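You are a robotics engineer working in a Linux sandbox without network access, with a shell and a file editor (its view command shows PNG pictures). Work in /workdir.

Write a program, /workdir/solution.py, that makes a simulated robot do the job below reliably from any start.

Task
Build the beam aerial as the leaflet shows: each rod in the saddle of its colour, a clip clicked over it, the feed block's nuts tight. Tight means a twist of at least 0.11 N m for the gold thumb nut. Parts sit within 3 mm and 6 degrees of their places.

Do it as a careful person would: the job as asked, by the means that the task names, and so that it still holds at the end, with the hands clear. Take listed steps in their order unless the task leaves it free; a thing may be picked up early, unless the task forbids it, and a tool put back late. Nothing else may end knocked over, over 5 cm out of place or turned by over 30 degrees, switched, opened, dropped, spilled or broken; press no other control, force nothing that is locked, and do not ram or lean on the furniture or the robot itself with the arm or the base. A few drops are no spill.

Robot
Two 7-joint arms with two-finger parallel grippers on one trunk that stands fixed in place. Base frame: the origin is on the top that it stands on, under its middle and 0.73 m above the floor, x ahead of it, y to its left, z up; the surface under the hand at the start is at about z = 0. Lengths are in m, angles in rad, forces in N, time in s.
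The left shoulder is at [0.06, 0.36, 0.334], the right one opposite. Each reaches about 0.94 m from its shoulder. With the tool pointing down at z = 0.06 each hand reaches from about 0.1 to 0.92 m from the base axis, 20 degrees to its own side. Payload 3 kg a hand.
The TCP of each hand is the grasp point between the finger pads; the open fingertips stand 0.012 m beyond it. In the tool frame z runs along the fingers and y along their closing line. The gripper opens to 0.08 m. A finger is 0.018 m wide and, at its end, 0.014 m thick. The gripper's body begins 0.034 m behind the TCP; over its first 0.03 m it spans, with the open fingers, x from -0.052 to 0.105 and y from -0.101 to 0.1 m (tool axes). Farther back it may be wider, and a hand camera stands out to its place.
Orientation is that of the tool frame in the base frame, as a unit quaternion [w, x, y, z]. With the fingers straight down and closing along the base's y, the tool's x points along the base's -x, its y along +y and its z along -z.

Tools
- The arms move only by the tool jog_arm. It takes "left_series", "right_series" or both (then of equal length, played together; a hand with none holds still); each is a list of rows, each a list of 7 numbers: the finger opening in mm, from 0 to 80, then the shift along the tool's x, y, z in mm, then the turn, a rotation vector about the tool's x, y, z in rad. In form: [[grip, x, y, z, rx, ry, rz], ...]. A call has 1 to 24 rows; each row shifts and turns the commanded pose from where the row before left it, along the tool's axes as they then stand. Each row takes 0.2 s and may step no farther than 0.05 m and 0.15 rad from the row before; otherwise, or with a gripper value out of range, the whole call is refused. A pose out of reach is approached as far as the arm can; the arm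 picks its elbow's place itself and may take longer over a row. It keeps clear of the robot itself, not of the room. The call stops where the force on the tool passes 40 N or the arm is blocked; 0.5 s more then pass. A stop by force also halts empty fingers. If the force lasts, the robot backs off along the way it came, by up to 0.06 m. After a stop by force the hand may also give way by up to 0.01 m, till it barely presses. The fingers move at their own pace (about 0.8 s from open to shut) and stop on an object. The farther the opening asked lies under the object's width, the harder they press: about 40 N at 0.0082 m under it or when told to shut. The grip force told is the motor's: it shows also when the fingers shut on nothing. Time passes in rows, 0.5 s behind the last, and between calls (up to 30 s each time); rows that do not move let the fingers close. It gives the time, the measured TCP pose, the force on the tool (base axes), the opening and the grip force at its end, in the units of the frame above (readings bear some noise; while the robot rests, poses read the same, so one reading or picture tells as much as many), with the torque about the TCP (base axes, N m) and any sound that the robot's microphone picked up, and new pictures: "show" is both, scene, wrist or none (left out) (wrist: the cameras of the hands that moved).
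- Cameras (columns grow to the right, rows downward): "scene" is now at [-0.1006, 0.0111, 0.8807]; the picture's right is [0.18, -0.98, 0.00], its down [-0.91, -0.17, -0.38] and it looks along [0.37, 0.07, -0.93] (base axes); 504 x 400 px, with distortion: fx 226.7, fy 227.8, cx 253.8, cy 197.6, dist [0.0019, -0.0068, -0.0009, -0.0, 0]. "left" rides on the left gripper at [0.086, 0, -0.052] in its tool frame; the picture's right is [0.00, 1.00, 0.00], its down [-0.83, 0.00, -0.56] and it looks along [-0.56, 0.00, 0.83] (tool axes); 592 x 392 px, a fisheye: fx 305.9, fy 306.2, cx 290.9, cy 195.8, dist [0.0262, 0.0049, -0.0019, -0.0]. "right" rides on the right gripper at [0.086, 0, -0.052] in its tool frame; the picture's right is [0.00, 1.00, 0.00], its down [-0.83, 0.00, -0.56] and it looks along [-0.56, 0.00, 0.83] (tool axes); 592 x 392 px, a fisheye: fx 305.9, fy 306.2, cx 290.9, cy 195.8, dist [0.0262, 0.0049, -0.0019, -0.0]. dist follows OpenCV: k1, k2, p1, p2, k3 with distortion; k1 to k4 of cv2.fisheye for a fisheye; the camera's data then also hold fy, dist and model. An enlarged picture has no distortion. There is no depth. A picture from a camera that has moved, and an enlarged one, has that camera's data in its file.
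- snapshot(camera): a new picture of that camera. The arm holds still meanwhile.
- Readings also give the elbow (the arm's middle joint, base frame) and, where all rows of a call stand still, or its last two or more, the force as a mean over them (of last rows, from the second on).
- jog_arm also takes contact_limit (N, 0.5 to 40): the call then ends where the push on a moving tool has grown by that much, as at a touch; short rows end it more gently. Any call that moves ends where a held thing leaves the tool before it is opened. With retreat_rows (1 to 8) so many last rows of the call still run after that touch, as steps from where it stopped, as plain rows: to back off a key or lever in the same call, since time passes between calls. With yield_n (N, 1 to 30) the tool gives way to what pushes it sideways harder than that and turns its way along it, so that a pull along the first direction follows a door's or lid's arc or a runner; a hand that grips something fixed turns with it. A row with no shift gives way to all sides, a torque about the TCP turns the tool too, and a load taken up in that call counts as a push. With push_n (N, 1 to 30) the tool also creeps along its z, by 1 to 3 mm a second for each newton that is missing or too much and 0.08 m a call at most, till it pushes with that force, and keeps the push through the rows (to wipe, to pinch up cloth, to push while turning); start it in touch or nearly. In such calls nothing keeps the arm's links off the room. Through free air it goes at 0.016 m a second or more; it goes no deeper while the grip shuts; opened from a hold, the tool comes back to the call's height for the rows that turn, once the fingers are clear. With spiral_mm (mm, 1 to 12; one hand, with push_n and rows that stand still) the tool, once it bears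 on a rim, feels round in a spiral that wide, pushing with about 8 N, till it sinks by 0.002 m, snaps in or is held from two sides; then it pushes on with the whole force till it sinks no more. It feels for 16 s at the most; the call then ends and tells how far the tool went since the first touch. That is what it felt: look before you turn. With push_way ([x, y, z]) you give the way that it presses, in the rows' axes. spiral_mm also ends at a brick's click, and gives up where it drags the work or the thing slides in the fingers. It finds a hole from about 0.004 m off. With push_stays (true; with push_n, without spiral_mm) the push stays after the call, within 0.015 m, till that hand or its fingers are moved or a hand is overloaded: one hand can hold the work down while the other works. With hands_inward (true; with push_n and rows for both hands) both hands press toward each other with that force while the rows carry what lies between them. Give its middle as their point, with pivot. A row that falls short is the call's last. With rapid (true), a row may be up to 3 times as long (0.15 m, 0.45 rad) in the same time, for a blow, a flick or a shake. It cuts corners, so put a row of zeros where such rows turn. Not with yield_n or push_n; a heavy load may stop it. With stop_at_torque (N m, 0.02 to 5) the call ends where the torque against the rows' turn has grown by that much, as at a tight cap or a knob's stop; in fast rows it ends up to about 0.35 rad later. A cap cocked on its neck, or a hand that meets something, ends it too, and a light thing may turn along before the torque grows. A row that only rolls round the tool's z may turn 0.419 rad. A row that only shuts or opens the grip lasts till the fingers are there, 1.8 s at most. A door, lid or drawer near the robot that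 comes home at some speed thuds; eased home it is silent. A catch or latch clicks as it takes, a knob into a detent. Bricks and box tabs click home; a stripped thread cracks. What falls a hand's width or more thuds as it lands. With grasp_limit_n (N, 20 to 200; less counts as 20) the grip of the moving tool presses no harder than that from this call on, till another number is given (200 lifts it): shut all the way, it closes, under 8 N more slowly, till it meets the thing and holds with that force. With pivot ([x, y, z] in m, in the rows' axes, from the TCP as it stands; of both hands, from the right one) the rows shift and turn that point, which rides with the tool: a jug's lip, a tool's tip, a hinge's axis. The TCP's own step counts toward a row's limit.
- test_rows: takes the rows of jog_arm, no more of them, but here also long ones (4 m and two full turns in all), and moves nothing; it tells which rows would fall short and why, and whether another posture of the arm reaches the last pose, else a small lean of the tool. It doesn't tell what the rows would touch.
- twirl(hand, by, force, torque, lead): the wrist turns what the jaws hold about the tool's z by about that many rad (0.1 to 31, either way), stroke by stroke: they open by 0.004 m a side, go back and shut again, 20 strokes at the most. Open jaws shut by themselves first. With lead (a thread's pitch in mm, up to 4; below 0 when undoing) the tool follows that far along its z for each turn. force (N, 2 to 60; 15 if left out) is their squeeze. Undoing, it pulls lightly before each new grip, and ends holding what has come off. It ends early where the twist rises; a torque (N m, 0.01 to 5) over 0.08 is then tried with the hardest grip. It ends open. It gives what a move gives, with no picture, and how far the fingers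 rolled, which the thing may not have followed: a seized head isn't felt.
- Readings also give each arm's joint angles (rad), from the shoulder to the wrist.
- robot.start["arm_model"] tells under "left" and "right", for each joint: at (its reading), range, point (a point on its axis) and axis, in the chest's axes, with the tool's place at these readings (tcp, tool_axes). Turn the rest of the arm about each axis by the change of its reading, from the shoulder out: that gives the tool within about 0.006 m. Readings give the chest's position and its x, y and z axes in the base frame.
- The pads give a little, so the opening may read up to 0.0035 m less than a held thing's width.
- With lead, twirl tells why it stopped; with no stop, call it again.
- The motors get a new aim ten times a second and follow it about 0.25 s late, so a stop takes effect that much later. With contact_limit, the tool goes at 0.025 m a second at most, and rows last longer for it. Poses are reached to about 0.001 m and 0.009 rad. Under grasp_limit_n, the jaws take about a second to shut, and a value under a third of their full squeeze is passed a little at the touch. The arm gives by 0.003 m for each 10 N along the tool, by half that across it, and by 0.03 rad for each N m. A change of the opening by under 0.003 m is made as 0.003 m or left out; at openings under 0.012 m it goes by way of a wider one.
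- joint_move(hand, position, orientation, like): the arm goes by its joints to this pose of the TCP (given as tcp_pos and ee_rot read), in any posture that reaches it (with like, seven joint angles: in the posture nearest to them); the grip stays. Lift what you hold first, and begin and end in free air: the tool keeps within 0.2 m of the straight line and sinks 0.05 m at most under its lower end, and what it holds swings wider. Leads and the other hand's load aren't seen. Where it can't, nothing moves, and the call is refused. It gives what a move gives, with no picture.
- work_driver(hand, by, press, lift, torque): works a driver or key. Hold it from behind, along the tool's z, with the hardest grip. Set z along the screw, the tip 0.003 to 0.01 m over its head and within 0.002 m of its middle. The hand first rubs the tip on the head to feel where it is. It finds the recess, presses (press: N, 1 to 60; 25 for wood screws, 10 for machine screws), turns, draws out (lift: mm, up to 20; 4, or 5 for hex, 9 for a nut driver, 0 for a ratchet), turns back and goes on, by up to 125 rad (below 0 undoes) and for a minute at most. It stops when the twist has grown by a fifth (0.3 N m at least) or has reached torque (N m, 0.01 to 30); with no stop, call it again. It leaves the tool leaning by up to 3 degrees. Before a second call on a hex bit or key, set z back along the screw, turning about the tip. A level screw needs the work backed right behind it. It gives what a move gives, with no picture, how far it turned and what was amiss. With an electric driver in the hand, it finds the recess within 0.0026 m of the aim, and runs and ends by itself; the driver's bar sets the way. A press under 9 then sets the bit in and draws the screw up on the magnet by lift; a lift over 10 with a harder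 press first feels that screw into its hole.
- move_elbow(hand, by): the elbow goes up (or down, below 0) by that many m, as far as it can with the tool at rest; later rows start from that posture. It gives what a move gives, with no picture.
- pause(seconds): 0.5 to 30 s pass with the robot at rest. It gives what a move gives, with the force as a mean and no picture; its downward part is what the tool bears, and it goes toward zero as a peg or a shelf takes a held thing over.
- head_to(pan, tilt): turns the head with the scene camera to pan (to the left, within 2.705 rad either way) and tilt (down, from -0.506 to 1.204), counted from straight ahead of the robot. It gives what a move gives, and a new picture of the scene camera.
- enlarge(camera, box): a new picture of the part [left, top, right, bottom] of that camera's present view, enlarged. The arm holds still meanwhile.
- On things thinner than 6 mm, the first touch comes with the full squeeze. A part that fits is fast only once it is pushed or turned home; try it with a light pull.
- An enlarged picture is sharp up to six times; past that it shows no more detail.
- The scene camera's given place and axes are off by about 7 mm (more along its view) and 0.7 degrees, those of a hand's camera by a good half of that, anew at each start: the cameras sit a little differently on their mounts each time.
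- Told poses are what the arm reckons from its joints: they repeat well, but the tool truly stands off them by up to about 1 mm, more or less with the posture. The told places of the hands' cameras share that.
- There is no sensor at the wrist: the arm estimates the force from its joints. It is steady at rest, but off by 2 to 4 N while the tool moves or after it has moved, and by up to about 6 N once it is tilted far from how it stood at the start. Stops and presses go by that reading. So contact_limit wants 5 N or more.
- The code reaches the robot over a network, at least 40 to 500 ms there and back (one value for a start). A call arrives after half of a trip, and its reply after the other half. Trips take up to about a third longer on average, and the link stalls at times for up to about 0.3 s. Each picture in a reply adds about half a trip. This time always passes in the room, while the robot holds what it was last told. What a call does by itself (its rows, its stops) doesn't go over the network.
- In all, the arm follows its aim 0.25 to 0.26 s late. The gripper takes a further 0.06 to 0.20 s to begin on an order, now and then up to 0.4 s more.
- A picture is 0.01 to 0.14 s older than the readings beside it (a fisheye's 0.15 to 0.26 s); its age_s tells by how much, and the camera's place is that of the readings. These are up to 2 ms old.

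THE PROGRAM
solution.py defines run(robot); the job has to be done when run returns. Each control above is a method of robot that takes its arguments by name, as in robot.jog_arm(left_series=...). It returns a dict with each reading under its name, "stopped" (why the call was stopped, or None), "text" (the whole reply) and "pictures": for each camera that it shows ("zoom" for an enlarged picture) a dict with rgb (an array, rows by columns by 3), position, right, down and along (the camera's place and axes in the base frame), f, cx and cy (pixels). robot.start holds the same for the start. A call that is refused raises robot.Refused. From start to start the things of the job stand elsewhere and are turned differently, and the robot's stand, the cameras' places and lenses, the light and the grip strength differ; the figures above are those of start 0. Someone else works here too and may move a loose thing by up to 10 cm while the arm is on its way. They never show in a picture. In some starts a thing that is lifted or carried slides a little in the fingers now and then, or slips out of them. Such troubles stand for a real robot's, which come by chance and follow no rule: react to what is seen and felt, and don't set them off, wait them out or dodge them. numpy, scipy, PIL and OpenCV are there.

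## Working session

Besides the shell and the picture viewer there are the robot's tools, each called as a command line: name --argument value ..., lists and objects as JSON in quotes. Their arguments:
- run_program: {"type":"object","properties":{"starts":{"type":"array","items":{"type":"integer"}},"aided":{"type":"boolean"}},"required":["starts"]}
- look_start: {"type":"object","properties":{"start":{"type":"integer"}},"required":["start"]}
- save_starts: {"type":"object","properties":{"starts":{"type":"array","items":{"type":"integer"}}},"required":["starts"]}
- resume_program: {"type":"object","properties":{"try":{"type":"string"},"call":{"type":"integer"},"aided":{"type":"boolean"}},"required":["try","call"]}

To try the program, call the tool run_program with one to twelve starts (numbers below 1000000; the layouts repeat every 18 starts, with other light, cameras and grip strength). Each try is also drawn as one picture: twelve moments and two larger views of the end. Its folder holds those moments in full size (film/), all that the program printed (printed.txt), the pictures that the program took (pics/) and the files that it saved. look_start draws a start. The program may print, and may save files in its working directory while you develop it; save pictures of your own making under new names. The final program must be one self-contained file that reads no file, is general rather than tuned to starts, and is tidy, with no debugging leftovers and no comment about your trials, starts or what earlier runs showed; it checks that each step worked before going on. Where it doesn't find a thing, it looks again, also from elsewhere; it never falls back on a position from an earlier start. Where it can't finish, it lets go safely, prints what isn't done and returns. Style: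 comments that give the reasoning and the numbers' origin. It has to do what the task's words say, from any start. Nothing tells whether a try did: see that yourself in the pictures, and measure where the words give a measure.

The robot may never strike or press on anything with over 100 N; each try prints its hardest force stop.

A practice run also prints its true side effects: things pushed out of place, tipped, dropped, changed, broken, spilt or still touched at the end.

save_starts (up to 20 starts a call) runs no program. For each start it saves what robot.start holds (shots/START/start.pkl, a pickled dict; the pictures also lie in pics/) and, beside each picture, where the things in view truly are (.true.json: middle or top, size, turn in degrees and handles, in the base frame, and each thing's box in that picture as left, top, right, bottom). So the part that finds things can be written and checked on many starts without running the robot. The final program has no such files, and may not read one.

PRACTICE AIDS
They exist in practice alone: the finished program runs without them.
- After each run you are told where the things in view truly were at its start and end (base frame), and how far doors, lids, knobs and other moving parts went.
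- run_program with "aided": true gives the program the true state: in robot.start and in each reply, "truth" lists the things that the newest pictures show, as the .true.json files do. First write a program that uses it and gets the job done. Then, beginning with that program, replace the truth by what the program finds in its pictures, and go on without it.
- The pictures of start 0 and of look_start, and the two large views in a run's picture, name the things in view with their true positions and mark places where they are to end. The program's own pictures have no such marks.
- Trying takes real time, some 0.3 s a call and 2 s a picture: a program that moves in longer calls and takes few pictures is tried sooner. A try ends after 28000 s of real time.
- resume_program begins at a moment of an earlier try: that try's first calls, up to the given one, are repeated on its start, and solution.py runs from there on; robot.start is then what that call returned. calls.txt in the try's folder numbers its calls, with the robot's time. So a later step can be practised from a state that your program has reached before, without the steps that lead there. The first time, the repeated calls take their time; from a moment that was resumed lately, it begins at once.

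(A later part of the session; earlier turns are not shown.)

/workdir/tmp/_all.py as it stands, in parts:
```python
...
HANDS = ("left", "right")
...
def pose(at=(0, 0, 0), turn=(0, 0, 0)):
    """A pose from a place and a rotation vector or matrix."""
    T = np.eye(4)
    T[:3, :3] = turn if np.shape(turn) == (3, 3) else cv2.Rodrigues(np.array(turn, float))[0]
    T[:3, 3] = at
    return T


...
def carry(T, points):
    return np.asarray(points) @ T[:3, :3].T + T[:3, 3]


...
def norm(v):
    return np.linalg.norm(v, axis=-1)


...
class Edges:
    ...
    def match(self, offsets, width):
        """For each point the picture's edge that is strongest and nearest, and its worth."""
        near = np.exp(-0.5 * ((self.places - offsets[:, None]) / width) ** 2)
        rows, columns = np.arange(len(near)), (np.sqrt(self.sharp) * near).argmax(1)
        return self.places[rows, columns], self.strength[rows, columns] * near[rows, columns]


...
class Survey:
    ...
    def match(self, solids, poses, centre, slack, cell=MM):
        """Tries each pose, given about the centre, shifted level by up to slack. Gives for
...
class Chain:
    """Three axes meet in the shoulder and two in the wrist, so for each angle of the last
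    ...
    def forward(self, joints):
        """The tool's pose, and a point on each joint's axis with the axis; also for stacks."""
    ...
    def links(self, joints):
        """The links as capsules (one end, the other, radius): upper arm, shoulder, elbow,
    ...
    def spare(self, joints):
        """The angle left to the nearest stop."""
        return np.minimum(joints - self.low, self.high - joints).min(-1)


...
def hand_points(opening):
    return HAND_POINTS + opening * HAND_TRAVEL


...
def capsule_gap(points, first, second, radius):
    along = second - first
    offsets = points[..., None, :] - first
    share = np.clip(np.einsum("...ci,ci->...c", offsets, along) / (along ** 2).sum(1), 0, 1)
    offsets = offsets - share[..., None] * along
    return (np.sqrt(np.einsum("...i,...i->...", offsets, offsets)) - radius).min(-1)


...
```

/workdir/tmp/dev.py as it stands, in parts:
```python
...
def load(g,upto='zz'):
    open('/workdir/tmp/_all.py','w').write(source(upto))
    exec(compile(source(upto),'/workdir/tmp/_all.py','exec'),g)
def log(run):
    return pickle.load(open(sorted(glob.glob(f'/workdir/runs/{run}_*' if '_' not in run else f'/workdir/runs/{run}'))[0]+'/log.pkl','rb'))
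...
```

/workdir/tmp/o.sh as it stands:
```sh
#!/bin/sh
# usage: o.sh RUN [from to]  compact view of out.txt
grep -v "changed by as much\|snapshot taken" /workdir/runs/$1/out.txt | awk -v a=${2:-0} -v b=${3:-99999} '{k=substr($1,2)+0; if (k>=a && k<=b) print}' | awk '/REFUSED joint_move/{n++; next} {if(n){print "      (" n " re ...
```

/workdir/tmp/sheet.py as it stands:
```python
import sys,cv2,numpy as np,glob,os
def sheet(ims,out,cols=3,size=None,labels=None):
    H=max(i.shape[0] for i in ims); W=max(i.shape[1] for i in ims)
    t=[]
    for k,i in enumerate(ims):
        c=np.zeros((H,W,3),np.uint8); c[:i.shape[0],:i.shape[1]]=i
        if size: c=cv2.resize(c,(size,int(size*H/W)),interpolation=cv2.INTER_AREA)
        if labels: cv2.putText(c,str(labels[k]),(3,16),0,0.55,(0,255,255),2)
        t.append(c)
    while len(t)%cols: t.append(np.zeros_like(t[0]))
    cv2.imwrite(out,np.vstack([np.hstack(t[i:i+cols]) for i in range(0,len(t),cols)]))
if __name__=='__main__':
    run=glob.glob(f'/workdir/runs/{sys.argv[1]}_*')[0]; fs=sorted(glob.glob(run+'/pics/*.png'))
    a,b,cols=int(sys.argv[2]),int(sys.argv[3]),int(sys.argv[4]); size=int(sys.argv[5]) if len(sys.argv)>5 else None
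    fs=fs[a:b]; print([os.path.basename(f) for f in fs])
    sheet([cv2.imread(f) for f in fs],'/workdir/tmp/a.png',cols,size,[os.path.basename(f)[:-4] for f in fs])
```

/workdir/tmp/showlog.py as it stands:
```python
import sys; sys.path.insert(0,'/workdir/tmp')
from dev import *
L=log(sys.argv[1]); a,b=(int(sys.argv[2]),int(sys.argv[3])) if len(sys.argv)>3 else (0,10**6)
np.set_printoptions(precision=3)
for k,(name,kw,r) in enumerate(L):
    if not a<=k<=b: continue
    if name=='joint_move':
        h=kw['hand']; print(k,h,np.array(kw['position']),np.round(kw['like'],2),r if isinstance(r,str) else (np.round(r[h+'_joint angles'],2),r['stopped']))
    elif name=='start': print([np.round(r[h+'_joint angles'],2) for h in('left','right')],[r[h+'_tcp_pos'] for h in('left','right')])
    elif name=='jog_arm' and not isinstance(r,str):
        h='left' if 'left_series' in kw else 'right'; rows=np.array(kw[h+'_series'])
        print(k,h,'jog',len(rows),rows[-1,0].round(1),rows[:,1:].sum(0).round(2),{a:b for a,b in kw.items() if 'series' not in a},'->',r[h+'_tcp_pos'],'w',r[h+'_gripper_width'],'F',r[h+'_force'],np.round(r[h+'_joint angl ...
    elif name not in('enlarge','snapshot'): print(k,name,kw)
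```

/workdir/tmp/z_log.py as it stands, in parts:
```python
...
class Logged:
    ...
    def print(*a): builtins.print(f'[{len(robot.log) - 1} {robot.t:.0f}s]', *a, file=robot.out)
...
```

```bash
cd /workdir; python3 tmp/showlog.py 017_start1 40 64 | cut -c1-200; python3 tmp/showlog.py 017_start1 162 172| cut -c1-200;  python3 tmp/showlog.py 017_start1 304 312| cut -c1-200
```

```text
41 left [0.43  0.307 0.19 ] [ 0.14 -0.27  0.01  2.79  0.    0.62 -2.22] (array([ 0.16, -0.27, -0.02,  2.79, -0.01,  0.62, -2.21]), None)
43 left [ 0.331 -0.393  0.19 ] [ 0.97  1.21  0.72  0.65 -0.67  1.43 -2.54] REFUSED it found no way there; nothing moved
44 left [ 0.5   -0.129  0.228] [ 0.56  0.47  0.35  1.72 -0.34  1.02 -2.38] (array([ 0.56,  0.47,  0.35,  1.72, -0.34,  1.02, -2.37]), None)
45 left [ 0.331 -0.393  0.19 ] [ 0.97  1.21  0.72  0.65 -0.67  1.43 -2.54] REFUSED it found no way there; nothing moved
46 left [ 0.399 -0.349  0.205] [ 0.83  1.05  0.63  0.89 -0.61  1.34 -2.46] (array([ 0.85,  1.04,  0.59,  0.9 , -0.58,  1.33, -2.46]), None)
47 left [ 0.331 -0.393  0.19 ] [ 0.97  1.21  0.72  0.65 -0.67  1.43 -2.54] REFUSED it found no way there; nothing moved
48 left [ 0.363 -0.375  0.199] [ 0.91  1.12  0.65  0.78 -0.62  1.38 -2.5 ] (array([ 0.9 ,  1.12,  0.67,  0.78, -0.64,  1.38, -2.5 ]), None)
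49 left [ 0.331 -0.393  0.19 ] [ 0.97  1.21  0.72  0.65 -0.67  1.43 -2.54] REFUSED it found no way there; nothing moved
50 left [ 0.404 -0.363  0.182] [ 0.86  1.19  0.7   0.72 -0.69  1.38 -2.59] (array([ 0.88,  1.18,  0.65,  0.71, -0.64,  1.38, -2.6 ]), None)
51 left [ 0.331 -0.393  0.19 ] [ 0.97  1.21  0.72  0.65 -0.67  1.43 -2.54] REFUSED it found no way there; nothing moved
52 left [ 0.367 -0.379  0.187] [ 0.93  1.19  0.69  0.68 -0.66  1.4  -2.57] (array([ 0.94,  1.19,  0.65,  0.68, -0.63,  1.4 , -2.58]), None)
53 left [ 0.331 -0.393  0.19 ] [ 0.97  1.21  0.72  0.65 -0.67  1.43 -2.54] REFUSED it found no way there; nothing moved
54 left [ 0.401 -0.355  0.201] [ 0.88  1.17  0.7   0.68 -0.69  1.46 -2.58] (array([ 0.89,  1.14,  0.64,  0.71, -0.63,  1.44, -2.58]), None)
55 left [ 0.331 -0.393  0.19 ] [ 0.97  1.21  0.72  0.65 -0.67  1.43 -2.54] REFUSED it found no way there; nothing moved
56 left [ 0.366 -0.375  0.196] [ 0.93  1.18  0.68  0.68 -0.65  1.43 -2.56] (array([ 0.94,  1.17,  0.65,  0.68, -0.62,  1.43, -2.57]), None)
57 left [ 0.331 -0.393  0.19 ] [ 0.97  1.21  0.72  0.65 -0.67  1.43 -2.54] REFUSED it found no way there; nothing moved
58 left [ 0.396 -0.369  0.184] [ 0.91  1.21  0.65  0.65 -0.63  1.4  -2.57] (array([ 0.92,  1.21,  0.63,  0.63, -0.61,  1.41, -2.58]), None)
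59 left [ 0.331 -0.393  0.19 ] [ 0.97  1.21  0.72  0.65 -0.67  1.43 -2.54] REFUSED it found no way there; nothing moved
60 left [ 0.363 -0.382  0.187] [ 0.95  1.21  0.68  0.64 -0.64  1.42 -2.56] (array([ 0.96,  1.2 ,  0.64,  0.64, -0.61,  1.42, -2.57]), None)
61 left [ 0.331 -0.393  0.19 ] [ 0.97  1.21  0.72  0.65 -0.67  1.43 -2.54] REFUSED it found no way there; nothing moved
62 left [0.331 0.107 0.19 ] [ 0.75 -0.28  0.    2.8   0.    0.62 -1.61] REFUSED it found no way there; nothing moved
63 left [ 0.355 -0.229  0.231] [ 0.86  0.46  0.32  1.72 -0.3   1.02 -2.09] (array([ 0.83,  0.46,  0.35,  1.72, -0.32,  1.02, -2.07]), None)
64 left [0.331 0.107 0.19 ] [ 0.75 -0.28  0.    2.8   0.    0.62 -1.61] (array([ 0.74, -0.28,  0.  ,  2.8 ,  0.01,  0.62, -1.61]), None)
162 left [0.577 0.231 0.516] [ 0.16 -0.02  0.15  1.62 -0.17  1.63 -0.51] (array([-0.  , -0.02,  0.31,  1.62, -0.17,  1.63, -0.52]), None)
163 left [ 0.242 -0.27   0.127] [ 1.25  0.58  0.04  1.8  -0.03  0.77 -0.79] (array([ 1.24,  0.58,  0.05,  1.8 , -0.04,  0.76, -0.79]), None)
165 left [ 0.305 -0.274  0.146] [ 1.04  0.61  0.18  1.69 -0.09  0.83 -1.16] (array([ 1.02,  0.62,  0.21,  1.69, -0.11,  0.83, -1.16]), None)
166 left [ 0.249 -0.274  0.129] [ 0.89  0.72  0.41  1.6  -0.07  1.03 -2.19] REFUSED it found no way there; nothing moved
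167 left [ 0.276 -0.274  0.134] [ 0.95  0.67  0.31  1.65 -0.09  0.93 -1.67] (array([ 0.92,  0.68,  0.35,  1.65, -0.13,  0.94, -1.65]), None)
168 left [ 0.249 -0.274  0.129] [ 0.89  0.72  0.41  1.6  -0.07  1.03 -2.19] REFUSED it found no way there; nothing moved
169 left [ 0.283 -0.267  0.122] [ 0.86  0.73  0.4   1.59 -0.11  1.02 -2.02] (array([ 0.86,  0.73,  0.4 ,  1.59, -0.1 ,  1.02, -2.02]), None)
170 left [ 0.249 -0.274  0.129] [ 0.89  0.72  0.41  1.6  -0.07  1.03 -2.19] REFUSED it found no way there; nothing moved
171 left [ 0.266 -0.271  0.126] [ 0.88  0.72  0.41  1.6  -0.09  1.03 -2.1 ] (array([ 0.88,  0.72,  0.4 ,  1.6 , -0.08,  1.02, -2.11]), None)
172 left [ 0.249 -0.274  0.129] [ 0.89  0.72  0.41  1.6  -0.07  1.03 -2.19] REFUSED it found no way there; nothing moved
304 left jog 1 0.0 [0. 0. 0. 0. 0. 0.] {} -> [0.4037, 0.4824, 0.0192] w 0.013 F [-0.7, 1.1, 1.8] [-0.35  0.33  0.    2.78  0.    0.04 -0.49] 
305 left jog 6 0.0 [   0.    0. -115.    0.    0.    0.] {} -> [0.4041, 0.4821, 0.1346] w 0.013 F [0.8, -0.7, -0.3] [-0.35 -0.12  0.01  2.84  0.    0.42 -0.49] 
306 left [0.554 0.672 0.16 ] [-1.43  0.43  0.82  2.24 -0.74  0.4  -1.49] (array([-1.4 ,  0.42,  0.79,  2.25, -0.72,  0.4 , -1.5 ]), None)
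307 left [0.331 0.235 0.134] [-1.8   0.59  1.96  2.97 -0.98  0.67 -2.06] REFUSED it found no way there; nothing moved
308 left [0.492 0.384 0.129] [-1.6   0.5   1.37  2.61 -0.85  0.53 -1.78] (array([-1.6 ,  0.5 ,  1.37,  2.61, -0.84,  0.53, -1.78]), None)
309 left [0.331 0.235 0.134] [-1.8   0.59  1.96  2.97 -0.98  0.67 -2.06] REFUSED it found no way there; nothing moved
310 left [0.389 0.268 0.144] [-1.79  0.59  1.81  2.86 -0.96  0.65 -1.95] (array([-1.77,  0.63,  1.78,  2.86, -1.01,  0.68, -1.92]), None)
311 left [0.331 0.235 0.134] [-1.8   0.59  1.96  2.97 -0.98  0.67 -2.06] REFUSED it found no way there; nothing moved
312 left [0.361 0.249 0.14 ] [-1.79  0.61  1.87  2.91 -0.99  0.67 -1.99] REFUSED it found no way there; nothing moved
```

```bash
cd /workdir; sed -i 's/grep -v "changed by as much\\|snapshot taken"/grep -v "changed by as much\\|snapshot taken\\|[a-z] stops so far: [0-9]*, the hardest at [0-9]* N$"/' tmp/o.sh; cat > tmp/f.sh <<'E'
#!/bin/sh
# only troubles
/workdir/tmp/o.sh "$@" | grep -v " MOVE \|examine\|grasp\|set down\| boom \| grip \|lowered\|in place\|found\|twirl\|heard: snap" | awk '/BUILT/{sub(/^.*BUILT /,""); b=b $0 "; "; next} {if(b){print "  BUILT " b; b=""} print} END{if(b) print "  BUILT " b}' | cut -c1-170
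E
chmod +x tmp/f.sh; for r in 0 2 7; do echo == $r; tmp/f.sh 017_start$r | uniq -f2 | head -70; done
```

```text
== 0
 (1 refusals)
[120 330s] . joint_move stopped (left hand): the held thing left the tool; 
[120 330s] feed block: the part slipped out of the fingers
  BUILT feed block; thumb nut 1; thumb nut 2; 
[200 786s] red rod: the hand didn't get down to the part
  BUILT red rod; green rod; blue rod; purple rod; clip on the red rod; clip on the green rod; 
 (10 refusals)
[590 1666s] clip on the blue rod: no way for the left arm
  BUILT clip on the blue rod; 
[626 1731s] clip on the purple rod: the clip part isn't where it was seen
[663 1811s] clip on the purple rod: the hand didn't get down to the part
[861 2344s] clip on the purple rod: the clip part isn't where it was seen
  BUILT clip on the purple rod; 
[912 2442s] Not done: orange rod, yellow rod, clip on the orange rod, clip on the yellow rod
== 2
[76 188s] feed block: the hand didn't get down to the part
[124 296s] red rod: the hand didn't get down to the part
[135 327s] . jog_arm stops so far: 1, the hardest at 40 N | stopped in row 1 (left hand): the force on the tool passed its limit at 40 N (the readings are from after the 
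[189 441s] red rod: the clip part isn't where it was seen
  BUILT red rod; orange rod; yellow rod; green rod; blue rod; purple rod; clip on the red rod; clip on the orange rod; clip on the yellow rod; 
[408 835s] . joint_move heard: thud | stops so far: 1, the hardest at 40 N | stopped (right hand): the held thing left the tool; 
[408 835s] clip on the green rod: the part slipped out of the fingers
  BUILT clip on the green rod; 
[485 980s] . jog_arm heard: pop | stops so far: 1, the hardest at 40 N
[491 991s] clip on the blue rod: the clip doesn't click
  BUILT clip on the blue rod; feed block; thumb nut 1; thumb nut 2; 
[691 1829s] clip on the purple rod: no way for the right arm
[691 1829s] Stopped: no way for the right arm
[691 1829s] Not done: clip on the purple rod
== 7
[38 102s] feed block: the jaws didn't shut on the part as they should
[125 377s] . jog_arm stopped in row 6 (left hand): the held thing left the tool; 
[125 377s] red rod: the part slipped out of the fingers
[128 381s] red rod: the clip part isn't where it was seen
  BUILT red rod; orange rod; 
[182 487s] . jog_arm stopped in row 3 (right hand): the held thing left the tool; 
[182 487s] yellow rod: the part slipped out of the fingers
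[201 525s] . jog_arm the right tool went since the first touch: [-0.000, -0.001, -0.003] | stopped in row 8 (right hand): it sank and bears again, or is held from two sid
[202 526s] spiral 2.0
  BUILT yellow rod; 
[205 528s] green rod: neither hand can get at the part
  BUILT blue rod; purple rod; 
[257 653s] clip on the red rod: the clip part isn't where it was seen
  BUILT clip on the red rod; 
[341 809s] clip on the orange rod: the clip part isn't where it was seen
 (1 refusals)
  BUILT clip on the orange rod; 
[377 874s] clip on the yellow rod: the clip part isn't where it was seen
 (20 refusals)
  BUILT feed block; thumb nut 1; thumb nut 2; 
[936 2263s] green rod: the jaws didn't shut on the part as they should
[945 2301s] green rod: neither hand can get at the part
 (20 refusals)
[1173 2787s] clip on the blue rod: the clip part isn't where it was seen
 (10 refusals)
[1462 3389s] Not done: green rod, clip on the yellow rod, clip on the green rod, clip on the blue rod, clip on the purple rod
```

```bash
cd /workdir; tmp/o.sh 017_start2 0 140 | cut -c1-150 | head -90; echo; tmp/o.sh 017_start7 0 125 | cut -c1-150| head -80
```

```text
[32 62s] found block 0.61 [0.464 0.051 0.007 ] [0. 0. 1.]
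[32 62s] found red 0.73 [0.287 0.297 0.006] [0. 0. 1.]
[32 62s] found orange 0.49 [ 0.449 -0.411 0.006] [0. 0. 1.]
[32 62s] found yellow 0.73 [ 0.348 -0.409 0.006] [0. 0. 1.]
[32 62s] found green 0.66 [0.214 0.022 0.006] [0. 0. 1.]
[32 62s] found blue 0.62 [ 0.321 -0.190 0.006] [0. 0. 1.]
[32 62s] found purple 0.68 [0.293 0.179 0.006] [0. 0. 1.]
[32 62s] found clip 0.78 [ 0.207 -0.387 0.008 ] [0. 1. 0.]
[32 62s] found clip 0.76 [ 0.134 -0.261 0.008 ] [0. 1. 0.]
[32 62s] found clip 0.74 [ 0.273 -0.292 0.008 ] [0. 1. 0.]
[32 62s] found clip 0.7 [ 0.199 -0.204 0.008 ] [0. 1. 0.]
[32 62s] found clip 0.65 [ 0.532 -0.310 0.008 ] [0. 1. 0.]
[35 88s] found clip 0.33 [ 0.421 -0.119 0.008 ] [0. 1. 0.]
[37 94s] found nut 0.66 [ 0.173 -0.161 0.006] [0. 0. 1.]
[41 105s] found nut 0.58 [ 0.341 -0.560 0.006] [0. 0. 1.]
[41 105s] MOVE blue left [0.460 0.276 0.006] 1.21 [ 0.321 -0.190 0.006] [ 0.031 0.29 -0.956]
[43 113s] examine blue left 0.53 (([-0.738, -0.659, 0. ]), ([0., 0., 1.]))
[43 113s] MOVE blue left [0.460 0.276 0.006] 0.64 [ 0.321 -0.191 0.006] [ 0.032 0.289 -0.956]
[47 121s] grasp blue 0.004 0.007 [0.104 0.050 0.149]
[53 137s] set down [ 0.305 -0.071 -3.450]
[55 140s] MOVE clip left [0.580 0.276 0.008 ] 2.16 [ 0.207 -0.387 0.008 ] [-0.738 -0.124 -0.662]
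[58 149s] examine clip left 0.59 (([0.657, 0.635, 0. ]), ([0., 1., 0.]))
[58 149s] MOVE clip left [0.580 0.276 0.008 ] 1.68 [ 0.208 -0.387 0.008 ] [-0.735 -0.140 -0.662]
[62 158s] grasp clip 0.003 0.020 [ 0.653 -0.354 1.376]
[67 170s] set down [-0.113 0.234 1.176]
[69 174s] MOVE clip left [0.490 0.426 0.008 ] 1.31 [ 0.134 -0.261 0.008 ] [-0.277 -0.378 -0.882]
[72 180s] examine clip left 0.45 (([0.361, 0.444 , 0. ]), ([0., 1., 0.]))
[72 180s] MOVE clip left [0.490 0.426 0.008 ] 1.13 [ 0.134 -0.260 0.008 ] [-0.162 -0.457 -0.874]
[76 188s] feed block: the hand didn't get down to the part
[76 188s] MOVE clip left [0.490 0.426 0.008 ] 1.13 [ 0.134 -0.260 0.008 ] [-0.162 -0.457 -0.874]
[78 192s] examine clip left 0.46 (([-0.288, 1.237, 0. ]), ([0., 1., 0.]))
[78 192s] MOVE clip left [0.490 0.426 0.008 ] 1.08 [ 0.134 -0.259 0.008 ] [-0.162 -0.457 -0.874]
[82 200s] feed block: the hand didn't get down to the part
[82 200s] MOVE clip left [0.490 0.426 0.008 ] 1.24 [ 0.134 -0.259 0.008 ] [-0.365 -0.319 -0.874]
[84 203s] examine clip left 0.47 (([ 1.044, -0.818, 0. ]), ([0., 1., 0.]))
[84 203s] MOVE clip left [0.490 0.426 0.008 ] 1.15 [ 0.135 -0.260 0.008 ] [-0.365 -0.319 -0.874]
[88 212s] feed block: the hand didn't get down to the part
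[88 212s] MOVE clip left [0.490 0.426 0.008 ] 1.15 [ 0.135 -0.260 0.008 ] [-0.365 -0.319 -0.874]
[89 212s] examine clip left 0.47 (([-0.127, -0.412, 0. ]), ([0., 1., 0.]))
[89 212s] MOVE clip left [0.490 0.426 0.008 ] 1.15 [ 0.135 -0.260 0.008 ] [-0.365 -0.319 -0.874]
[93 222s] feed block: the hand didn't get down to the part
[93 222s] MOVE clip left [0.490 0.426 0.008 ] 1.97 [ 0.135 -0.260 0.008 ] [-0.254 -0.413 -0.874]
[95 226s] examine clip left 0.44 (([-0.383, 0.243, 0. ]), ([0., 1., 0.]))
[95 226s] MOVE clip left [0.490 0.426 0.008 ] 1.62 [ 0.135 -0.260 0.008 ] [-0.255 -0.412 -0.874]
[99 235s] feed block: the hand didn't get down to the part
[99 235s] MOVE clip left [0.490 0.426 0.008 ] 1.63 [ 0.135 -0.260 0.008 ] [-0.255 -0.412 -0.874]
[100 235s] examine clip left 0.44 (([ 0.052 , -0.114, 0. ]), ([0., 1., 0.]))
[100 235s] MOVE clip left [0.490 0.426 0.008 ] 1.63 [ 0.135 -0.260 0.008 ] [-0.255 -0.412 -0.874]
[104 246s] feed block: the hand didn't get down to the part
[104 246s] MOVE block left [0.460 0.426 0.007 ] 0.49 [0.464 0.051 0.007 ] [ 0. -0. -1.]
[107 252s] examine block left 0.71 (([-0.711, -0.704, 0. ]), ([0., 0., 1.]))
[107 252s] MOVE block left [0.460 0.426 0.007 ] 0.0 [0.464 0.051 0.007 ] [ 0. -0. -1.]
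[111 261s] grasp block 0.067 0.068 [0.213 0.020 0.5 ]
[116 275s] set down [ 0.242 -0.470 0.3 ]
[118 278s] MOVE clip left [0.520 0.246 0.008 ] 1.94 [ 0.135 -0.260 0.008 ] [-0.424 -0.234 -0.874]
[120 284s] examine clip left 0.48 (([0.241, 0.102, 0. ]), ([0., 1., 0.]))
[120 284s] MOVE clip left [0.520 0.246 0.008 ] 1.56 [ 0.135 -0.260 0.008 ] [-0.424 -0.235 -0.874]
[124 296s] red rod: the hand didn't get down to the part
[124 296s] MOVE clip left [0.520 0.246 0.008 ] 1.56 [ 0.135 -0.260 0.008 ] [-0.424 -0.235 -0.874]
[125 296s] examine clip left 0.46 (([ 0.070, -0.315, 0. ]), ([0., 1., 0.]))
[125 296s] MOVE clip left [0.520 0.246 0.008 ] 1.56 [ 0.135 -0.260 0.008 ] [-0.424 -0.235 -0.874]
[129 311s] red rod: the hand didn't get down to the part
[129 311s] MOVE clip left [ 0.190 -0.083 0.008 ] 2.94 [ 0.135 -0.260 0.008 ] [-0.403 -0.342 -0.848]
[131 316s] examine clip left 0.43 (([0.029, 0.438, 0. ]), ([0., 1., 0.]))
[131 316s] MOVE clip left [ 0.190 -0.083 0.008 ] 2.62 [ 0.135 -0.260 0.008 ] [-0.402 -0.343 -0.848]
[135 327s] . jog_arm stops so far: 1, the hardest at 40 N | stopped in row 1 (left hand): the force on the tool passed its limit at 40 N (the readings
[135 327s] grasp clip 0.003 0.020 [ 0.245 -0.546 2.211]
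[140 337s] set down [ 0.393 -0.066 1.811]

[30 54s] found block 0.45 [ 0.274 -0.088 0.007 ] [0. 0. 1.]
[30 54s] found red 0.5 [0.214 0.171 0.006] [0. 0. 1.]
[30 54s] found orange 0.52 [ 0.422 -0.475 0.006] [0. 0. 1.]
[30 54s] found yellow 0.53 [ 0.639 -0.348 0.006] [0. 0. 1.]
[30 54s] found green 0.63 [0.125 0.242 0.006] [0. 0. 1.]
[30 54s] found blue 0.65 [ 0.218 -0.342 0.006] [0. 0. 1.]
[30 54s] found purple 0.66 [ 0.126 -0.022 0.006] [0. 0. 1.]
[30 54s] found nut 0.57 [ 0.458 -0.036 0.006] [0. 0. 1.]
[30 54s] found nut 0.56 [ 0.575 -0.226 0.006] [0. 0. 1.]
[30 54s] found clip 0.66 [ 0.391 -0.263 0.008 ] [0. 1. 0.]
[30 54s] found clip 0.65 [ 0.747 -0.202 0.007] [0. 1. 0.]
[30 54s] found clip 0.61 [ 0.288 -0.271 0.008 ] [0. 1. 0.]
[30 54s] found clip 0.6 [ 0.425 -0.073 0.008 ] [0. 1. 0.]
[30 54s] found clip 0.59 [ 0.180 -0.184 0.008 ] [0. 1. 0.]
[30 54s] found clip 0.43 [ 0.345 -0.010 0.008 ] [0. 1. 0.]
[30 54s] MOVE green right [ 0.581 -0.467 0.006] 2.85 [0.125 0.242 0.006] [-0.079 0.362 -0.928]
[32 85s] examine green right 0.35 (([ 0.629, -0.537, 0. ]), ([0., 0., 1.]))
[32 85s] MOVE green right [ 0.581 -0.467 0.006] 2.35 [0.126 0.242 0.006] [-0.079 0.362 -0.928]
[36 99s] grasp green 0.0 0.007 [ 0.399 -0.207 -0.153]
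[38 102s] feed block: the jaws didn't shut on the part as they should
[38 102s] MOVE green right [ 0.581 -0.467 0.006] 2.35 [0.126 0.242 0.006] [-0.079 0.362 -0.928]
[39 102s] examine green right 0.35 (([-0.272, -0.632, 0. ]), ([0., 0., 1.]))
[39 102s] MOVE green right [ 0.581 -0.467 0.006] 3.19 [0.126 0.241 0.006] [-0.015 0.404 -0.914]
[42 124s] examine green right 0.58 (([-0.763, 0.193, 0. ]), ([0., 0., 1.]))
[42 124s] MOVE green right [ 0.581 -0.467 0.006] 2.6 [0.125 0.241 0.006] [-0.015 0.404 -0.914]
[46 137s] grasp green 0.0 0.007 [-0.056 -0.101 0.159]
[48 140s] feed block: the jaws didn't shut on the part as they should
[48 140s] MOVE green right [ 0.581 -0.467 0.006] 2.6 [0.125 0.241 0.006] [-0.015 0.404 -0.914]
[49 140s] examine green right 0.63 (([-0.108, -0.209, 0. ]), ([0., 0., 1.]))
[49 140s] MOVE green right [ 0.581 -0.467 0.006] 4.94 [0.125 0.241 0.006] [-0.074 0.489 -0.868]
[53 163s] grasp green 0.0 0.007 [ 0.247 -0.104 0.144]
[55 167s] feed block: the jaws didn't shut on the part as they should
[55 167s] MOVE green right [ 0.581 -0.467 0.006] 6.09 [0.125 0.241 0.006] [ 0.055 0.588 -0.806]
[58 182s] examine green right 0.33 (([0.858, 0.045, 0. ]), ([0., 0., 1.]))
[58 182s] MOVE green right [ 0.581 -0.467 0.006] 5.58 [0.126 0.241 0.006] [ 0.057 0.588 -0.806]
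[62 198s] grasp green 0.0 0.007 [-0.202 -0.430 -0.201]
[64 201s] feed block: the jaws didn't shut on the part as they should
[64 201s] MOVE green right [ 0.581 -0.467 0.006] 5.58 [0.126 0.241 0.006] [ 0.057 0.588 -0.806]
[65 201s] examine green right 0.33 (([-0.416, -0.037, 0. ]), ([0., 0., 1.]))
[65 201s] MOVE green right [ 0.581 -0.467 0.006] 5.59 [0.125 0.241 0.006] [ 0.055 0.588 -0.806]
[69 227s] grasp green 0.0 0.007 [-0.164 0.309 0.298]
[71 230s] feed block: the jaws didn't shut on the part as they should
[71 230s] MOVE blue right [ 0.475 -0.573 0.006] 1.63 [ 0.218 -0.342 0.006] [-0.41 0.380 -0.829 ]
[73 262s] examine blue right 0.62 (([-0.865, 1.252, 0. ]), ([0., 0., 1.]))
[73 262s] MOVE blue right [ 0.475 -0.573 0.006] 0.98 [ 0.217 -0.341 0.006] [-0.410 0.38 -0.829 ]
[77 272s] grasp blue 0.004 0.007 [-0.293 -0.406 -0.160]
[82 282s] set down [-0.213 0.033 -2.960]
[84 285s] MOVE purple right [ 0.581 -0.467 0.006] 0.75 [ 0.126 -0.022 0.006] [-0.26 -0.167 -0.951]
[86 290s] examine purple right 0.55 (([ 0.016, -0.049, 0. ]), ([0., 0., 1.]))
[86 290s] MOVE purple right [ 0.581 -0.467 0.006] 0.33 [ 0.126 -0.023 0.006] [-0.26 -0.167 -0.951]
[90 297s] grasp purple 0.012 0.014 [-0.383 -0.306 0.051]
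[94 306s] set down [ 0.566 -0.257 0.251]
[96 310s] MOVE nut right [ 0.602 -0.573 0.006] 0.32 [ 0.575 -0.226 0.006] [-0. -0. -1.]
[98 319s] examine nut right 0.59 (([-1.099, 1.089, 0. ]), ([0., 0., 1.]))
[98 319s] MOVE nut right [ 0.602 -0.573 0.006] -0.29 [ 0.574 -0.225 0.006] [-0. -0. -1.]
[102 326s] grasp nut 0.017 0.017 [ 0.214 -0.206 -0.2 ]
[106 339s] set down [ 0.515 -0.581 -0.1 ]
[108 342s] MOVE clip right [ 0.581 -0.679 0.008 ] 0.7 [ 0.391 -0.263 0.008 ] [ 0.118 0.073 -0.990]
[110 346s] examine clip right 0.63 (([-0.136, 1.041, 0. ]), ([0., 1., 0.]))
[110 346s] MOVE clip right [ 0.581 -0.679 0.008 ] 0.28 [ 0.390 -0.262 0.008 ] [ 0.118 0.073 -0.990]
[114 353s] grasp clip 0.0 0.027 [ 0.025 -0.628 0.573]
[116 356s] feed block: the jaws didn't shut on the part as they should
[116 356s] MOVE block left [ 0.114 -0.127 0.007 ] 0.63 [ 0.274 -0.088 0.007 ] [ 0. 0. -1.]
[119 365s] examine block left 0.65 (([-0.371, 0.152, -0. ]), ([0., 0., 1.]))
[119 365s] MOVE block left [ 0.114 -0.127 0.007 ] -0.25 [ 0.274 -0.088 0.007 ] [ 0. 0. -1.]
[123 373s] grasp block 0.027 0.028 [ 0.004 0.269 -0.4 ]
[125 377s] . jog_arm stopped in row 6 (left hand): the held thing left the tool; 
[125 377s] red rod: the part slipped out of the fingers
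[125 377s] MOVE clip left [ 0.136 -0.149 0.008 ] 0.51 [ 0.390 -0.262 0.008 ] [ 0.118 0.073 -0.990]
```

```bash
cd /workdir; python3 tmp/showlog.py 017_start1 452 464 | cut -c1-250; tmp/o.sh 017_start1 451 464; python3 - <<'E'
import sys; sys.path.insert(0,'tmp')
from dev import *
L=log('017_start1'); print(L[457][2]['text'][:1500]); print(np.round(L[457][1]['right_series'],2))
E
```

```text
452 right jog 6 0.0 [  -0.    0. -115.    0.    0.    0.] {} -> [0.4707, -0.433, 0.1342] w 0.013 F [-1.1, -1.5, 0.5] [-0.18  0.01  0.    2.67 -0.    0.46 -0.85] 
453 right [ 0.452 -0.024  0.184] [-0.55  0.23  1.2   2.47 -0.39  0.4   0.09] (array([-0.52,  0.22,  1.18,  2.47, -0.36,  0.4 ,  0.07]), None)
454 right [ 0.331 -0.194  0.134] [-1.71  0.43  2.05  2.93 -0.78  0.55  1.08] (array([-1.67,  0.46,  2.  ,  2.93, -0.82,  0.58,  1.1 ]), None)
455 right jog 4 0.0 [-0.74  0.71 40.46 -0.    0.   -0.01] {'contact_limit': 8} -> [0.3314, -0.1929, 0.094] w 0.0127 F [-0.3, -1.3, 2.2] [-1.4   0.2   1.76  2.93 -0.68  0.32  1.01] 
457 right jog 9 0.0 [ 1.83 -0.22 24.35  0.   -0.03  0.01] {'contact_limit': 6} -> [0.3303, -0.1931, 0.0759] w 0.0127 F [-2.2, -1.7, 0.7] [-0.73  0.07  1.14  2.96 -0.52  0.15  0.93] stopped in row 9 (right hand): the force
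458 right jog 2 0.0 [ -0.5   -0.04 -17.74   0.     0.     0.  ] {} -> [0.3307, -0.1934, 0.0936] w 0.0127 F [-0.2, -1.4, 0.7] [-1.4   0.2   1.75  2.94 -0.8   0.29  1.12] 
459 right jog 1 0.0 [ 0.   -0.09  0.17 -0.   -0.   -0.  ] {'contact_limit': 8} -> [0.3308, -0.193, 0.0936] w 0.0127 F [0.9, -1.5, 0.7] [-1.4   0.2   1.74  2.94 -0.8   0.29  1.12] 
461 right jog 9 0.0 [ 1.61 -0.15 23.98 -0.   -0.01  0.  ] {'contact_limit': 6} -> [0.3305, -0.1929, 0.0741] w 0.0127 F [-0.5, -0.5, 0.4] [-0.61  0.07  1.03  2.95 -0.51  0.15  0.92] stopped in row 9 (right hand): the force
462 right jog 1 22.7 [0. 0. 0. 0. 0. 0.] {} -> [0.3298, -0.1932, 0.0757] w 0.0227 F [0.1, -1.9, 1.3] [-0.65  0.05  1.09  2.96 -0.45  0.14  0.88] 
463 right jog 3 22.7 [ -1.08  -0.27 -44.99   0.     0.     0.  ] {} -> [0.3298, -0.1934, 0.1216] w 0.0227 F [-0.3, -2.0, 1.2] [-0.21 -0.3   0.95  2.97  0.6   0.38  0.16] 
[451 1110s] grasp purple 0.013 0.014 [0.166 0.239 0.4 ]
[456 1121s] boom 0.56 [-0.092 0.069 0.165] 0.013
[456 1121s] grip 0.73 [-1.023 0.020 -0.434] [-0.014 1.789 -0.402] | slid 0.72 [-7.847 0.329 5.058] [ 0.026 -11.435 0.002]
[457 1124s] . jog_arm stops so far: 1, the hardest at 44 N | stopped in row 9 (right hand): the force on the tool passed its limit at 44 N (the readings are from after the stop); 
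[457 1124s] lowered purple 2.3 [0.089 0.016]
[460 1127s] boom 0.53 [-0.111 0.322 0.242] -0.010
[460 1127s] grip 0.74 [-0.06 0.271 -0.124] [ 0.018 0.409 -0.059] | slid 0.75 [-0.128 0.274 -0.082] [ 0.033 0.447 -0.063 ]
[461 1131s] . jog_arm stops so far: 2, the hardest at 57 N | stopped in row 9 (right hand): the force on the tool passed its limit at 57 N (the readings are from after the stop); 
[461 1131s] lowered purple 0.5 [0.452 0.237]
[464 1134s] boom 0.59 [-0.571 0.054 0.045] -0.015
[464 1134s] in place purple [0.77, 0.75] [-0.268 0.344 0.397 ] 0.9
[464 1134s] BUILT purple rod
[464 1134s] MOVE clip left [0.500 0.347 0.010] 1.35 [0.470 0.317 0.007] [-0.465 0.181 -0.866 ]
t: 1124.3
left_tcp_pos: [0.1296, 0.7531, 0.7193]
left_ee_rot: [-0.001, -0.643, 0.766, 0.0]
left_force: [-1.3, -1.5, 0.8]
left_moment: [0.12, -0.14, -0.14]
left_gripper_width: 0.023
left_gripper_force: 0.1
left_joint angles: [-1.337, -0.183, -0.045, 1.22, -0.012, 2.108, 0.009]
left_elbow: [0.0619, 0.3829, 0.6601]
right_tcp_pos: [0.3303, -0.1931, 0.0759]
right_ee_rot: [0.014, 0.0, 1.0, -0.001]
right_force: [-2.2, -1.7, 0.7]
right_moment: [0.32, 0.03, 0.1]
right_gripper_width: 0.0127
right_gripper_force: 42.9
right_joint angles: [-0.73, 0.068, 1.145, 2.957, -0.52, 0.15, 0.927]
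right_elbow: [0.1509, -0.3409, 0.6469]
right joints allow a turn about the tool's z of: [1.222, -0.175]
chest position: [0.0, 0.0, 0.334]
chest axes: [[1.0, 0.0, 0.0], [0.0, 1.0, 0.0], [0.0, 0.0, 1.0]]
head pan, tilt: [0.0, 1.197]
stops so far: 1, the hardest at 44 N
stopped in row 9 (right hand): the force on the tool passed its limit at 44 N (the readings are from after the stop); the commanded pose is now the measured one
[[ 0.    1.19 -0.21  2.36  0.   -0.03  0.01]
 [ 0.    0.08 -0.    2.75  0.    0.    0.  ]
 [ 0.    0.08 -0.    2.75  0.    0.    0.  ]
 [ 0.    0.08 -0.    2.75  0.    0.    0.  ]
 [ 0.    0.08 -0.    2.75  0.    0.    0.  ]
 [ 0.    0.08 -0.    2.75  0.    0.    0.  ]
 [ 0.    0.08 -0.    2.75  0.    0.    0.  ]
 [ 0.    0.08 -0.    2.75  0.    0.    0.  ]
 [ 0.    0.08 -0.    2.75  0.    0.    0.  ]]
```

```bash
cd /workdir; python3 - <<'E'
import sys,re,collections; sys.path.insert(0,'tmp')
from dev import *
C=collections.Counter()
for run in ('017_start0','017_start1','017_start2','017_start7'):
    L=log(run)
    for k,(n,a,r) in enumerate(L):
        t=r if isinstance(r,str) else r.get('text','')
        for l in t.split('\n'):
            if re.match(r'(left|right)_|t:|chest|head pan|stops so far|.*joints allow|picture|enlarged|snapshot',l): continue
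            C[re.sub(r'-?\d+(\.\d+)?','#',l)[:220]]+=1
for k,v in C.most_common(60): print(v,k)
E
python3 tmp/showlog.py 017_start2 71 76 | cut -c1-250; python3 tmp/showlog.py 017_start2 130 136 | cut -c1-250
```

```text
551 # times; it has an f, cx and cy of its own
404 taken
313 REFUSED it found no way there; nothing moved
60 stopped in row # (right hand): the force on the tool changed by as much as was asked; the commanded pose now lies on the row's line, as far along as the tool got
58 stopped in row # (left hand): the force on the tool changed by as much as was asked; the commanded pose now lies on the row's line, as far along as the tool got
24 fingers rolled: #
24 strokes: #
16 heard: snap
8 stopped: the twist at the wrist rose to the torque asked for
8 left hand out of reach, approached as far as the arm can: row # (row #: the arm would meet the robot's body; short by # m and # rad)
2 stopped (left hand): the held thing left the tool; the commanded pose is now the measured one
2 stopped in row # (right hand): the force on the tool passed its limit at # N (the readings are from after the stop); the commanded pose is now the measured one
1 stopped in row # (left hand): the force on the tool passed its limit at # N (the readings are from after the stop); the commanded pose is now the measured one
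1 heard: thud
1 stopped (right hand): the held thing left the tool; the commanded pose is now the measured one
1 heard: pop
1 stopped in row # (left hand): the held thing left the tool; the commanded pose is now the measured one
1 stopped in row # (right hand): the held thing left the tool; the commanded pose is now the measured one
1 the right tool went since the first touch: [#, #, #]
1 stopped in row # (right hand): it sank and bears again, or is held from two sides; the commanded pose is now the measured one
71 left [ 0.143 -0.249  0.13 ] [ 0.82  0.5   0.61  2.19  0.42  0.23 -1.28] (array([ 0.81,  0.5 ,  0.62,  2.19,  0.38,  0.23, -1.25]), None)
73 left jog 1 32.6 [0. 0. 0. 0. 0. 0.] {} -> [0.1433, -0.2489, 0.1303] w 0.0324 F [4.1, -0.3, 0.4] [ 0.8   0.5   0.62  2.19  0.39  0.23 -1.25] 
74 left jog 6 32.6 [ 40.49 -16.75  75.18  -0.14   0.     0.03] {} -> [0.1397, -0.2465, 0.0438] w 0.0324 F [3.0, -0.2, 1.2] [ 0.92  0.72  0.52  2.2   0.3  -0.12 -1.25] 
75 left jog 3 32.6 [-0.  0. 25.  0.  0. -0.] {'contact_limit': 8} -> [0.1374, -0.2558, 0.0268] w 0.0324 F [0.2, 1.4, 2.4] [ 0.96  0.78  0.5   2.14  0.29 -0.13 -1.24] 
76 left jog 6 32.6 [-41.99  11.79 -98.5   -0.    -0.     0.  ] {} -> [0.1391, -0.2455, 0.1332] w 0.0324 F [2.4, 0.9, 2.2] [ 0.88  0.47  0.58  2.26  0.4   0.03 -1.25] 
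130 left [ 0.148 -0.25   0.139] [ 0.92  0.47  0.47  2.11  0.71  0.45 -1.19] (array([ 0.9 ,  0.47,  0.5 ,  2.11,  0.69,  0.45, -1.17]), None)
132 left jog 1 39.4 [0. 0. 0. 0. 0. 0.] {} -> [0.1483, -0.2503, 0.1384] w 0.0406 F [0.8, -0.2, 0.8] [ 0.9   0.47  0.5   2.11  0.69  0.45 -1.18] 
133 left jog 5 39.4 [41.68 25.02 77.46 -0.   -0.   -0.  ] {} -> [0.1479, -0.25, 0.0472] w 0.0406 F [2.9, 2.2, 2.3] [ 0.89  0.7   0.52  2.05  0.7   0.29 -1.28] 
134 left jog 3 39.4 [ 0. -0. 25. -0.  0.  0.] {'contact_limit': 8} -> [0.1381, -0.2588, 0.026] w 0.0406 F [1.9, 0.4, 1.9] [ 0.92  0.77  0.51  2.01  0.69  0.25 -1.28] 
135 left jog 1 0.0 [0. 0. 0. 0. 0. 0.] {} -> [0.1382, -0.2588, 0.0283] w 0.0034 F [1.3, 0.6, 2.8] [ 0.92  0.77  0.51  2.01  0.69  0.26 -1.27] stopped in row 1 (left hand): the force 
136 left jog 6 0.0 [-50.38 -31.42 -95.89   0.    -0.     0.  ] {} -> [0.1374, -0.2581, 0.1405] w 0.0034 F [0.3, -0.2, 0.5] [ 0.9   0.48  0.52  2.1   0.65  0.43 -1.12] 
```

```bash
cd /workdir; export OMP_NUM_THREADS=1 OPENBLAS_NUM_THREADS=1; cat > tmp/t17.py <<'E'
import sys; sys.path.insert(0,'/workdir/tmp')
from dev import *
load(globals())
def segd(a1,b1,a2,b2):
    t=np.linspace(0,1,21)[:,None]
    return capsule_gap(a1+t*(b1-a1),a2[None],b2[None],np.zeros(1)).min()
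rows=[]
for run in sys.argv[1:]:
    L=log(run); st=L[0][2]
    chest = pose(st["chest position"], np.array(st["chest axes"]).T)
    ch={h:Chain(st['arm_model'][h],chest) for h in HANDS}
    J={h:np.array(st[h+'_joint angles']) for h in HANDS}
    seen=set()
    for k,(n,a,r) in enumerate(L):
        if n=='joint_move':
            h=a['hand']; o=HANDS[h=='left']; q=np.array(a['like']); key=(h,tuple(q.round(2)),isinstance(r,str))
            step=np.abs(q-J[h]).max()
            if key not in seen or step<0.3:
                seen.add(key); rows.append((run,k,h,isinstance(r,str),step,q,J[o].copy(),ch[h],ch[o]))
        if not isinstance(r,str) and 'left_joint angles' in r: J={h:np.array(r[h+'_joint angles']) for h in HANDS}
def feats(q,qo,c,co):
    T,p,ax=c.forward(q); f,s,_=c.links(q); fo,so,_=co.links(qo)
    hp=carry(T,hand_points(0.04))
    def col(cc): return cc.shoulder*[1,1,0],cc.shoulder
    def pd(P,seg): return capsule_gap(P,seg[0][None],seg[1][None],np.zeros(1)).min()
    out={'hand-owncol':pd(hp,col(c)),'hand-othcol':pd(hp,col(co)),'hand-upper':pd(hp,(f[0],s[0])),
     'wrist-ownsh':norm(p[5]-c.shoulder),'wrist-othcol':pd(p[5:6],col(co)),'hand-othupper':pd(hp,(fo[0],so[0])),
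     'fore-othupper':segd(p[3],p[5],fo[0],so[0]),'hand-post':pd(hp,(np.zeros(3),np.array([0,0,0.07]))),'elbow-mast':pd(p[3:4],(np.array([0,0,0.08]),np.array([-0.16,0,0.85]))),'j4':q[3],'spare':c.spare(q),'z':hp[:,2].min()}
    return T,out
if __name__=='__main__':
    F=[(r,*feats(*r[5:])) for r in rows]
    names=list(F[0][2]); print(' '*45,names)
    ok=np.array([list(f.values()) for r,T,f in F if not r[3]]); print('min accepted',ok.min(0).round(3), ok.max(0)[-3].round(2))
    shown=set()
    for r,T,f in F:
        key=(r[0],tuple((r[5]*3).round()))
        if r[3] and r[4]<0.35 and key not in shown:
            shown.add(key); print(r[0][-2:],r[1],r[2][0],round(r[4],2),T[:3,3].round(2),np.array(list(f.values())).round(3),r[5].round(1))
E
python3 tmp/t17.py 017_start0 017_start1 017_start2 017_start7
```

```text
                                              ['hand-owncol', 'hand-othcol', 'hand-upper', 'wrist-ownsh', 'wrist-othcol', 'hand-othupper', 'fore-othupper', 'hand-post', 'elbow-mast', 'j4', 'spare', 'z']
min accepted [0.134 0.102 0.166 0.234 0.236 0.123 0.235 0.103 0.199 0.536 0.066 0.099] 2.97
t0 581 l 0.12 [0.21 0.13 0.13] [0.13  0.415 0.161 0.235 0.544 0.431 0.534 0.165 0.336 2.967 0.07  0.115] [ 0.2 -0.4  0.7  3.  -2.4  0.  -3.4]
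t1 47 l 0.25 [ 0.33 -0.39  0.19] [0.724 0.187 0.448 0.716 0.268 0.187 0.259 0.489 0.261 0.652 0.521 0.178] [ 1.   1.2  0.7  0.7 -0.7  1.4 -2.5]
t1 99 r 0.12 [0.24 0.29 0.13] [0.574 0.148 0.488 0.609 0.259 0.166 0.258 0.32  0.331 1.594 0.957 0.115] [ 0.8  0.8  0.6  1.6 -0.2  1.  -1.9]
t1 114 r 0.13 [0.25 0.29 0.13] [0.579 0.165 0.487 0.614 0.267 0.182 0.266 0.333 0.32  1.57  0.979 0.115] [ 0.9  0.7  0.4  1.6 -0.1  1.  -2. ]
t1 170 l 0.17 [ 0.25 -0.27  0.13] [0.574 0.146 0.488 0.607 0.264 0.163 0.263 0.337 0.316 1.603 1.009 0.115] [ 0.9  0.7  0.4  1.6 -0.1  1.  -2.2]
t1 193 l 0.08 [ 0.25 -0.27  0.13] [0.576 0.144 0.484 0.615 0.271 0.172 0.27  0.321 0.321 1.56  0.978 0.115] [ 0.9  0.7  0.4  1.6 -0.1  1.1  0.9]
t1 311 l 0.17 [0.33 0.23 0.13] [0.228 0.546 0.233 0.234 0.711 0.551 0.701 0.352 0.562 2.97  0.066 0.122] [-1.8  0.6  2.   3.  -1.   0.7 -2.1]
t1 476 r 0.18 [0.11 0.15 0.13] [0.441 0.102 0.459 0.553 0.252 0.139 0.252 0.17  0.273 1.861 1.163 0.115] [1.2 0.6 0.1 1.9 0.5 1.4 0.5]
t7 416 l 0.08 [ 0.33 -0.36  0.19] [0.663 0.222 0.468 0.687 0.271 0.229 0.263 0.435 0.279 1.073 0.821 0.178] [ 1.1  0.9  0.3  1.1 -0.2  1.2 -1.8]
t7 438 l 0.13 [ 0.33 -0.36  0.19] [0.668 0.181 0.487 0.687 0.271 0.182 0.263 0.418 0.279 1.073 0.821 0.178] [ 1.1  0.9  0.3  1.1 -0.2  1.2  0.5]
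```

```bash
cd /workdir; export OMP_NUM_THREADS=1 OPENBLAS_NUM_THREADS=1; cat > tmp/t18.py <<'E'
import sys; sys.argv=['x','017_start0','017_start1','017_start2','017_start7']
exec(open('/workdir/tmp/t17.py').read().split("if __name__")[0])
def pts(q,c):
    T,p,ax=c.forward(q)
    d={'sh':p[0],'p2':p[2],'el':p[3],'wr':p[5],'p6':p[6],'tcp':T[:3,3],'cam':carry(T,(0.086,0,-0.052))}
    for z in (5,10,15,20,25): d[f'b{z}']=carry(T,(0,0,-z/100))
    return d
R=[]
for r in rows:
    if r[3] and (r[4]>0.35 or r[5][3]>2.9): continue
    a,b=pts(r[5],r[7]),pts(r[6],r[8])
    f={}
    for n,P in a.items():
        f[n+'-sh']=norm(P-b['sh']); f[n+'-upper']=capsule_gap(P,b['sh'][None],b['el'][None],np.zeros(1)); f[n+'-col']=capsule_gap(P,b['sh'][None]*[1,1,0],b['sh'][None],np.zeros(1))
        f[n+'-fore']=capsule_gap(P,b['el'][None],b['wr'][None],np.zeros(1))
    R.append((r,f))
for n in R[0][1]:
    ok=np.sort([f[n] for r,f in R if not r[3]]); no=np.array([f[n] for r,f in R if r[3]])
    if (ok<no.max()).sum()<25: print(n,'refused',no.min().round(3),no.max().round(3),'accepted below',(ok<no.max()).sum(),ok[:8].round(3))
E
python3 tmp/t18.py
```

```text
sh-sh refused 0.72 0.72 accepted below 0 [0.72 0.72 0.72 0.72 0.72 0.72 0.72 0.72]
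sh-col refused 0.72 0.72 accepted below 0 [0.72 0.72 0.72 0.72 0.72 0.72 0.72 0.72]
```

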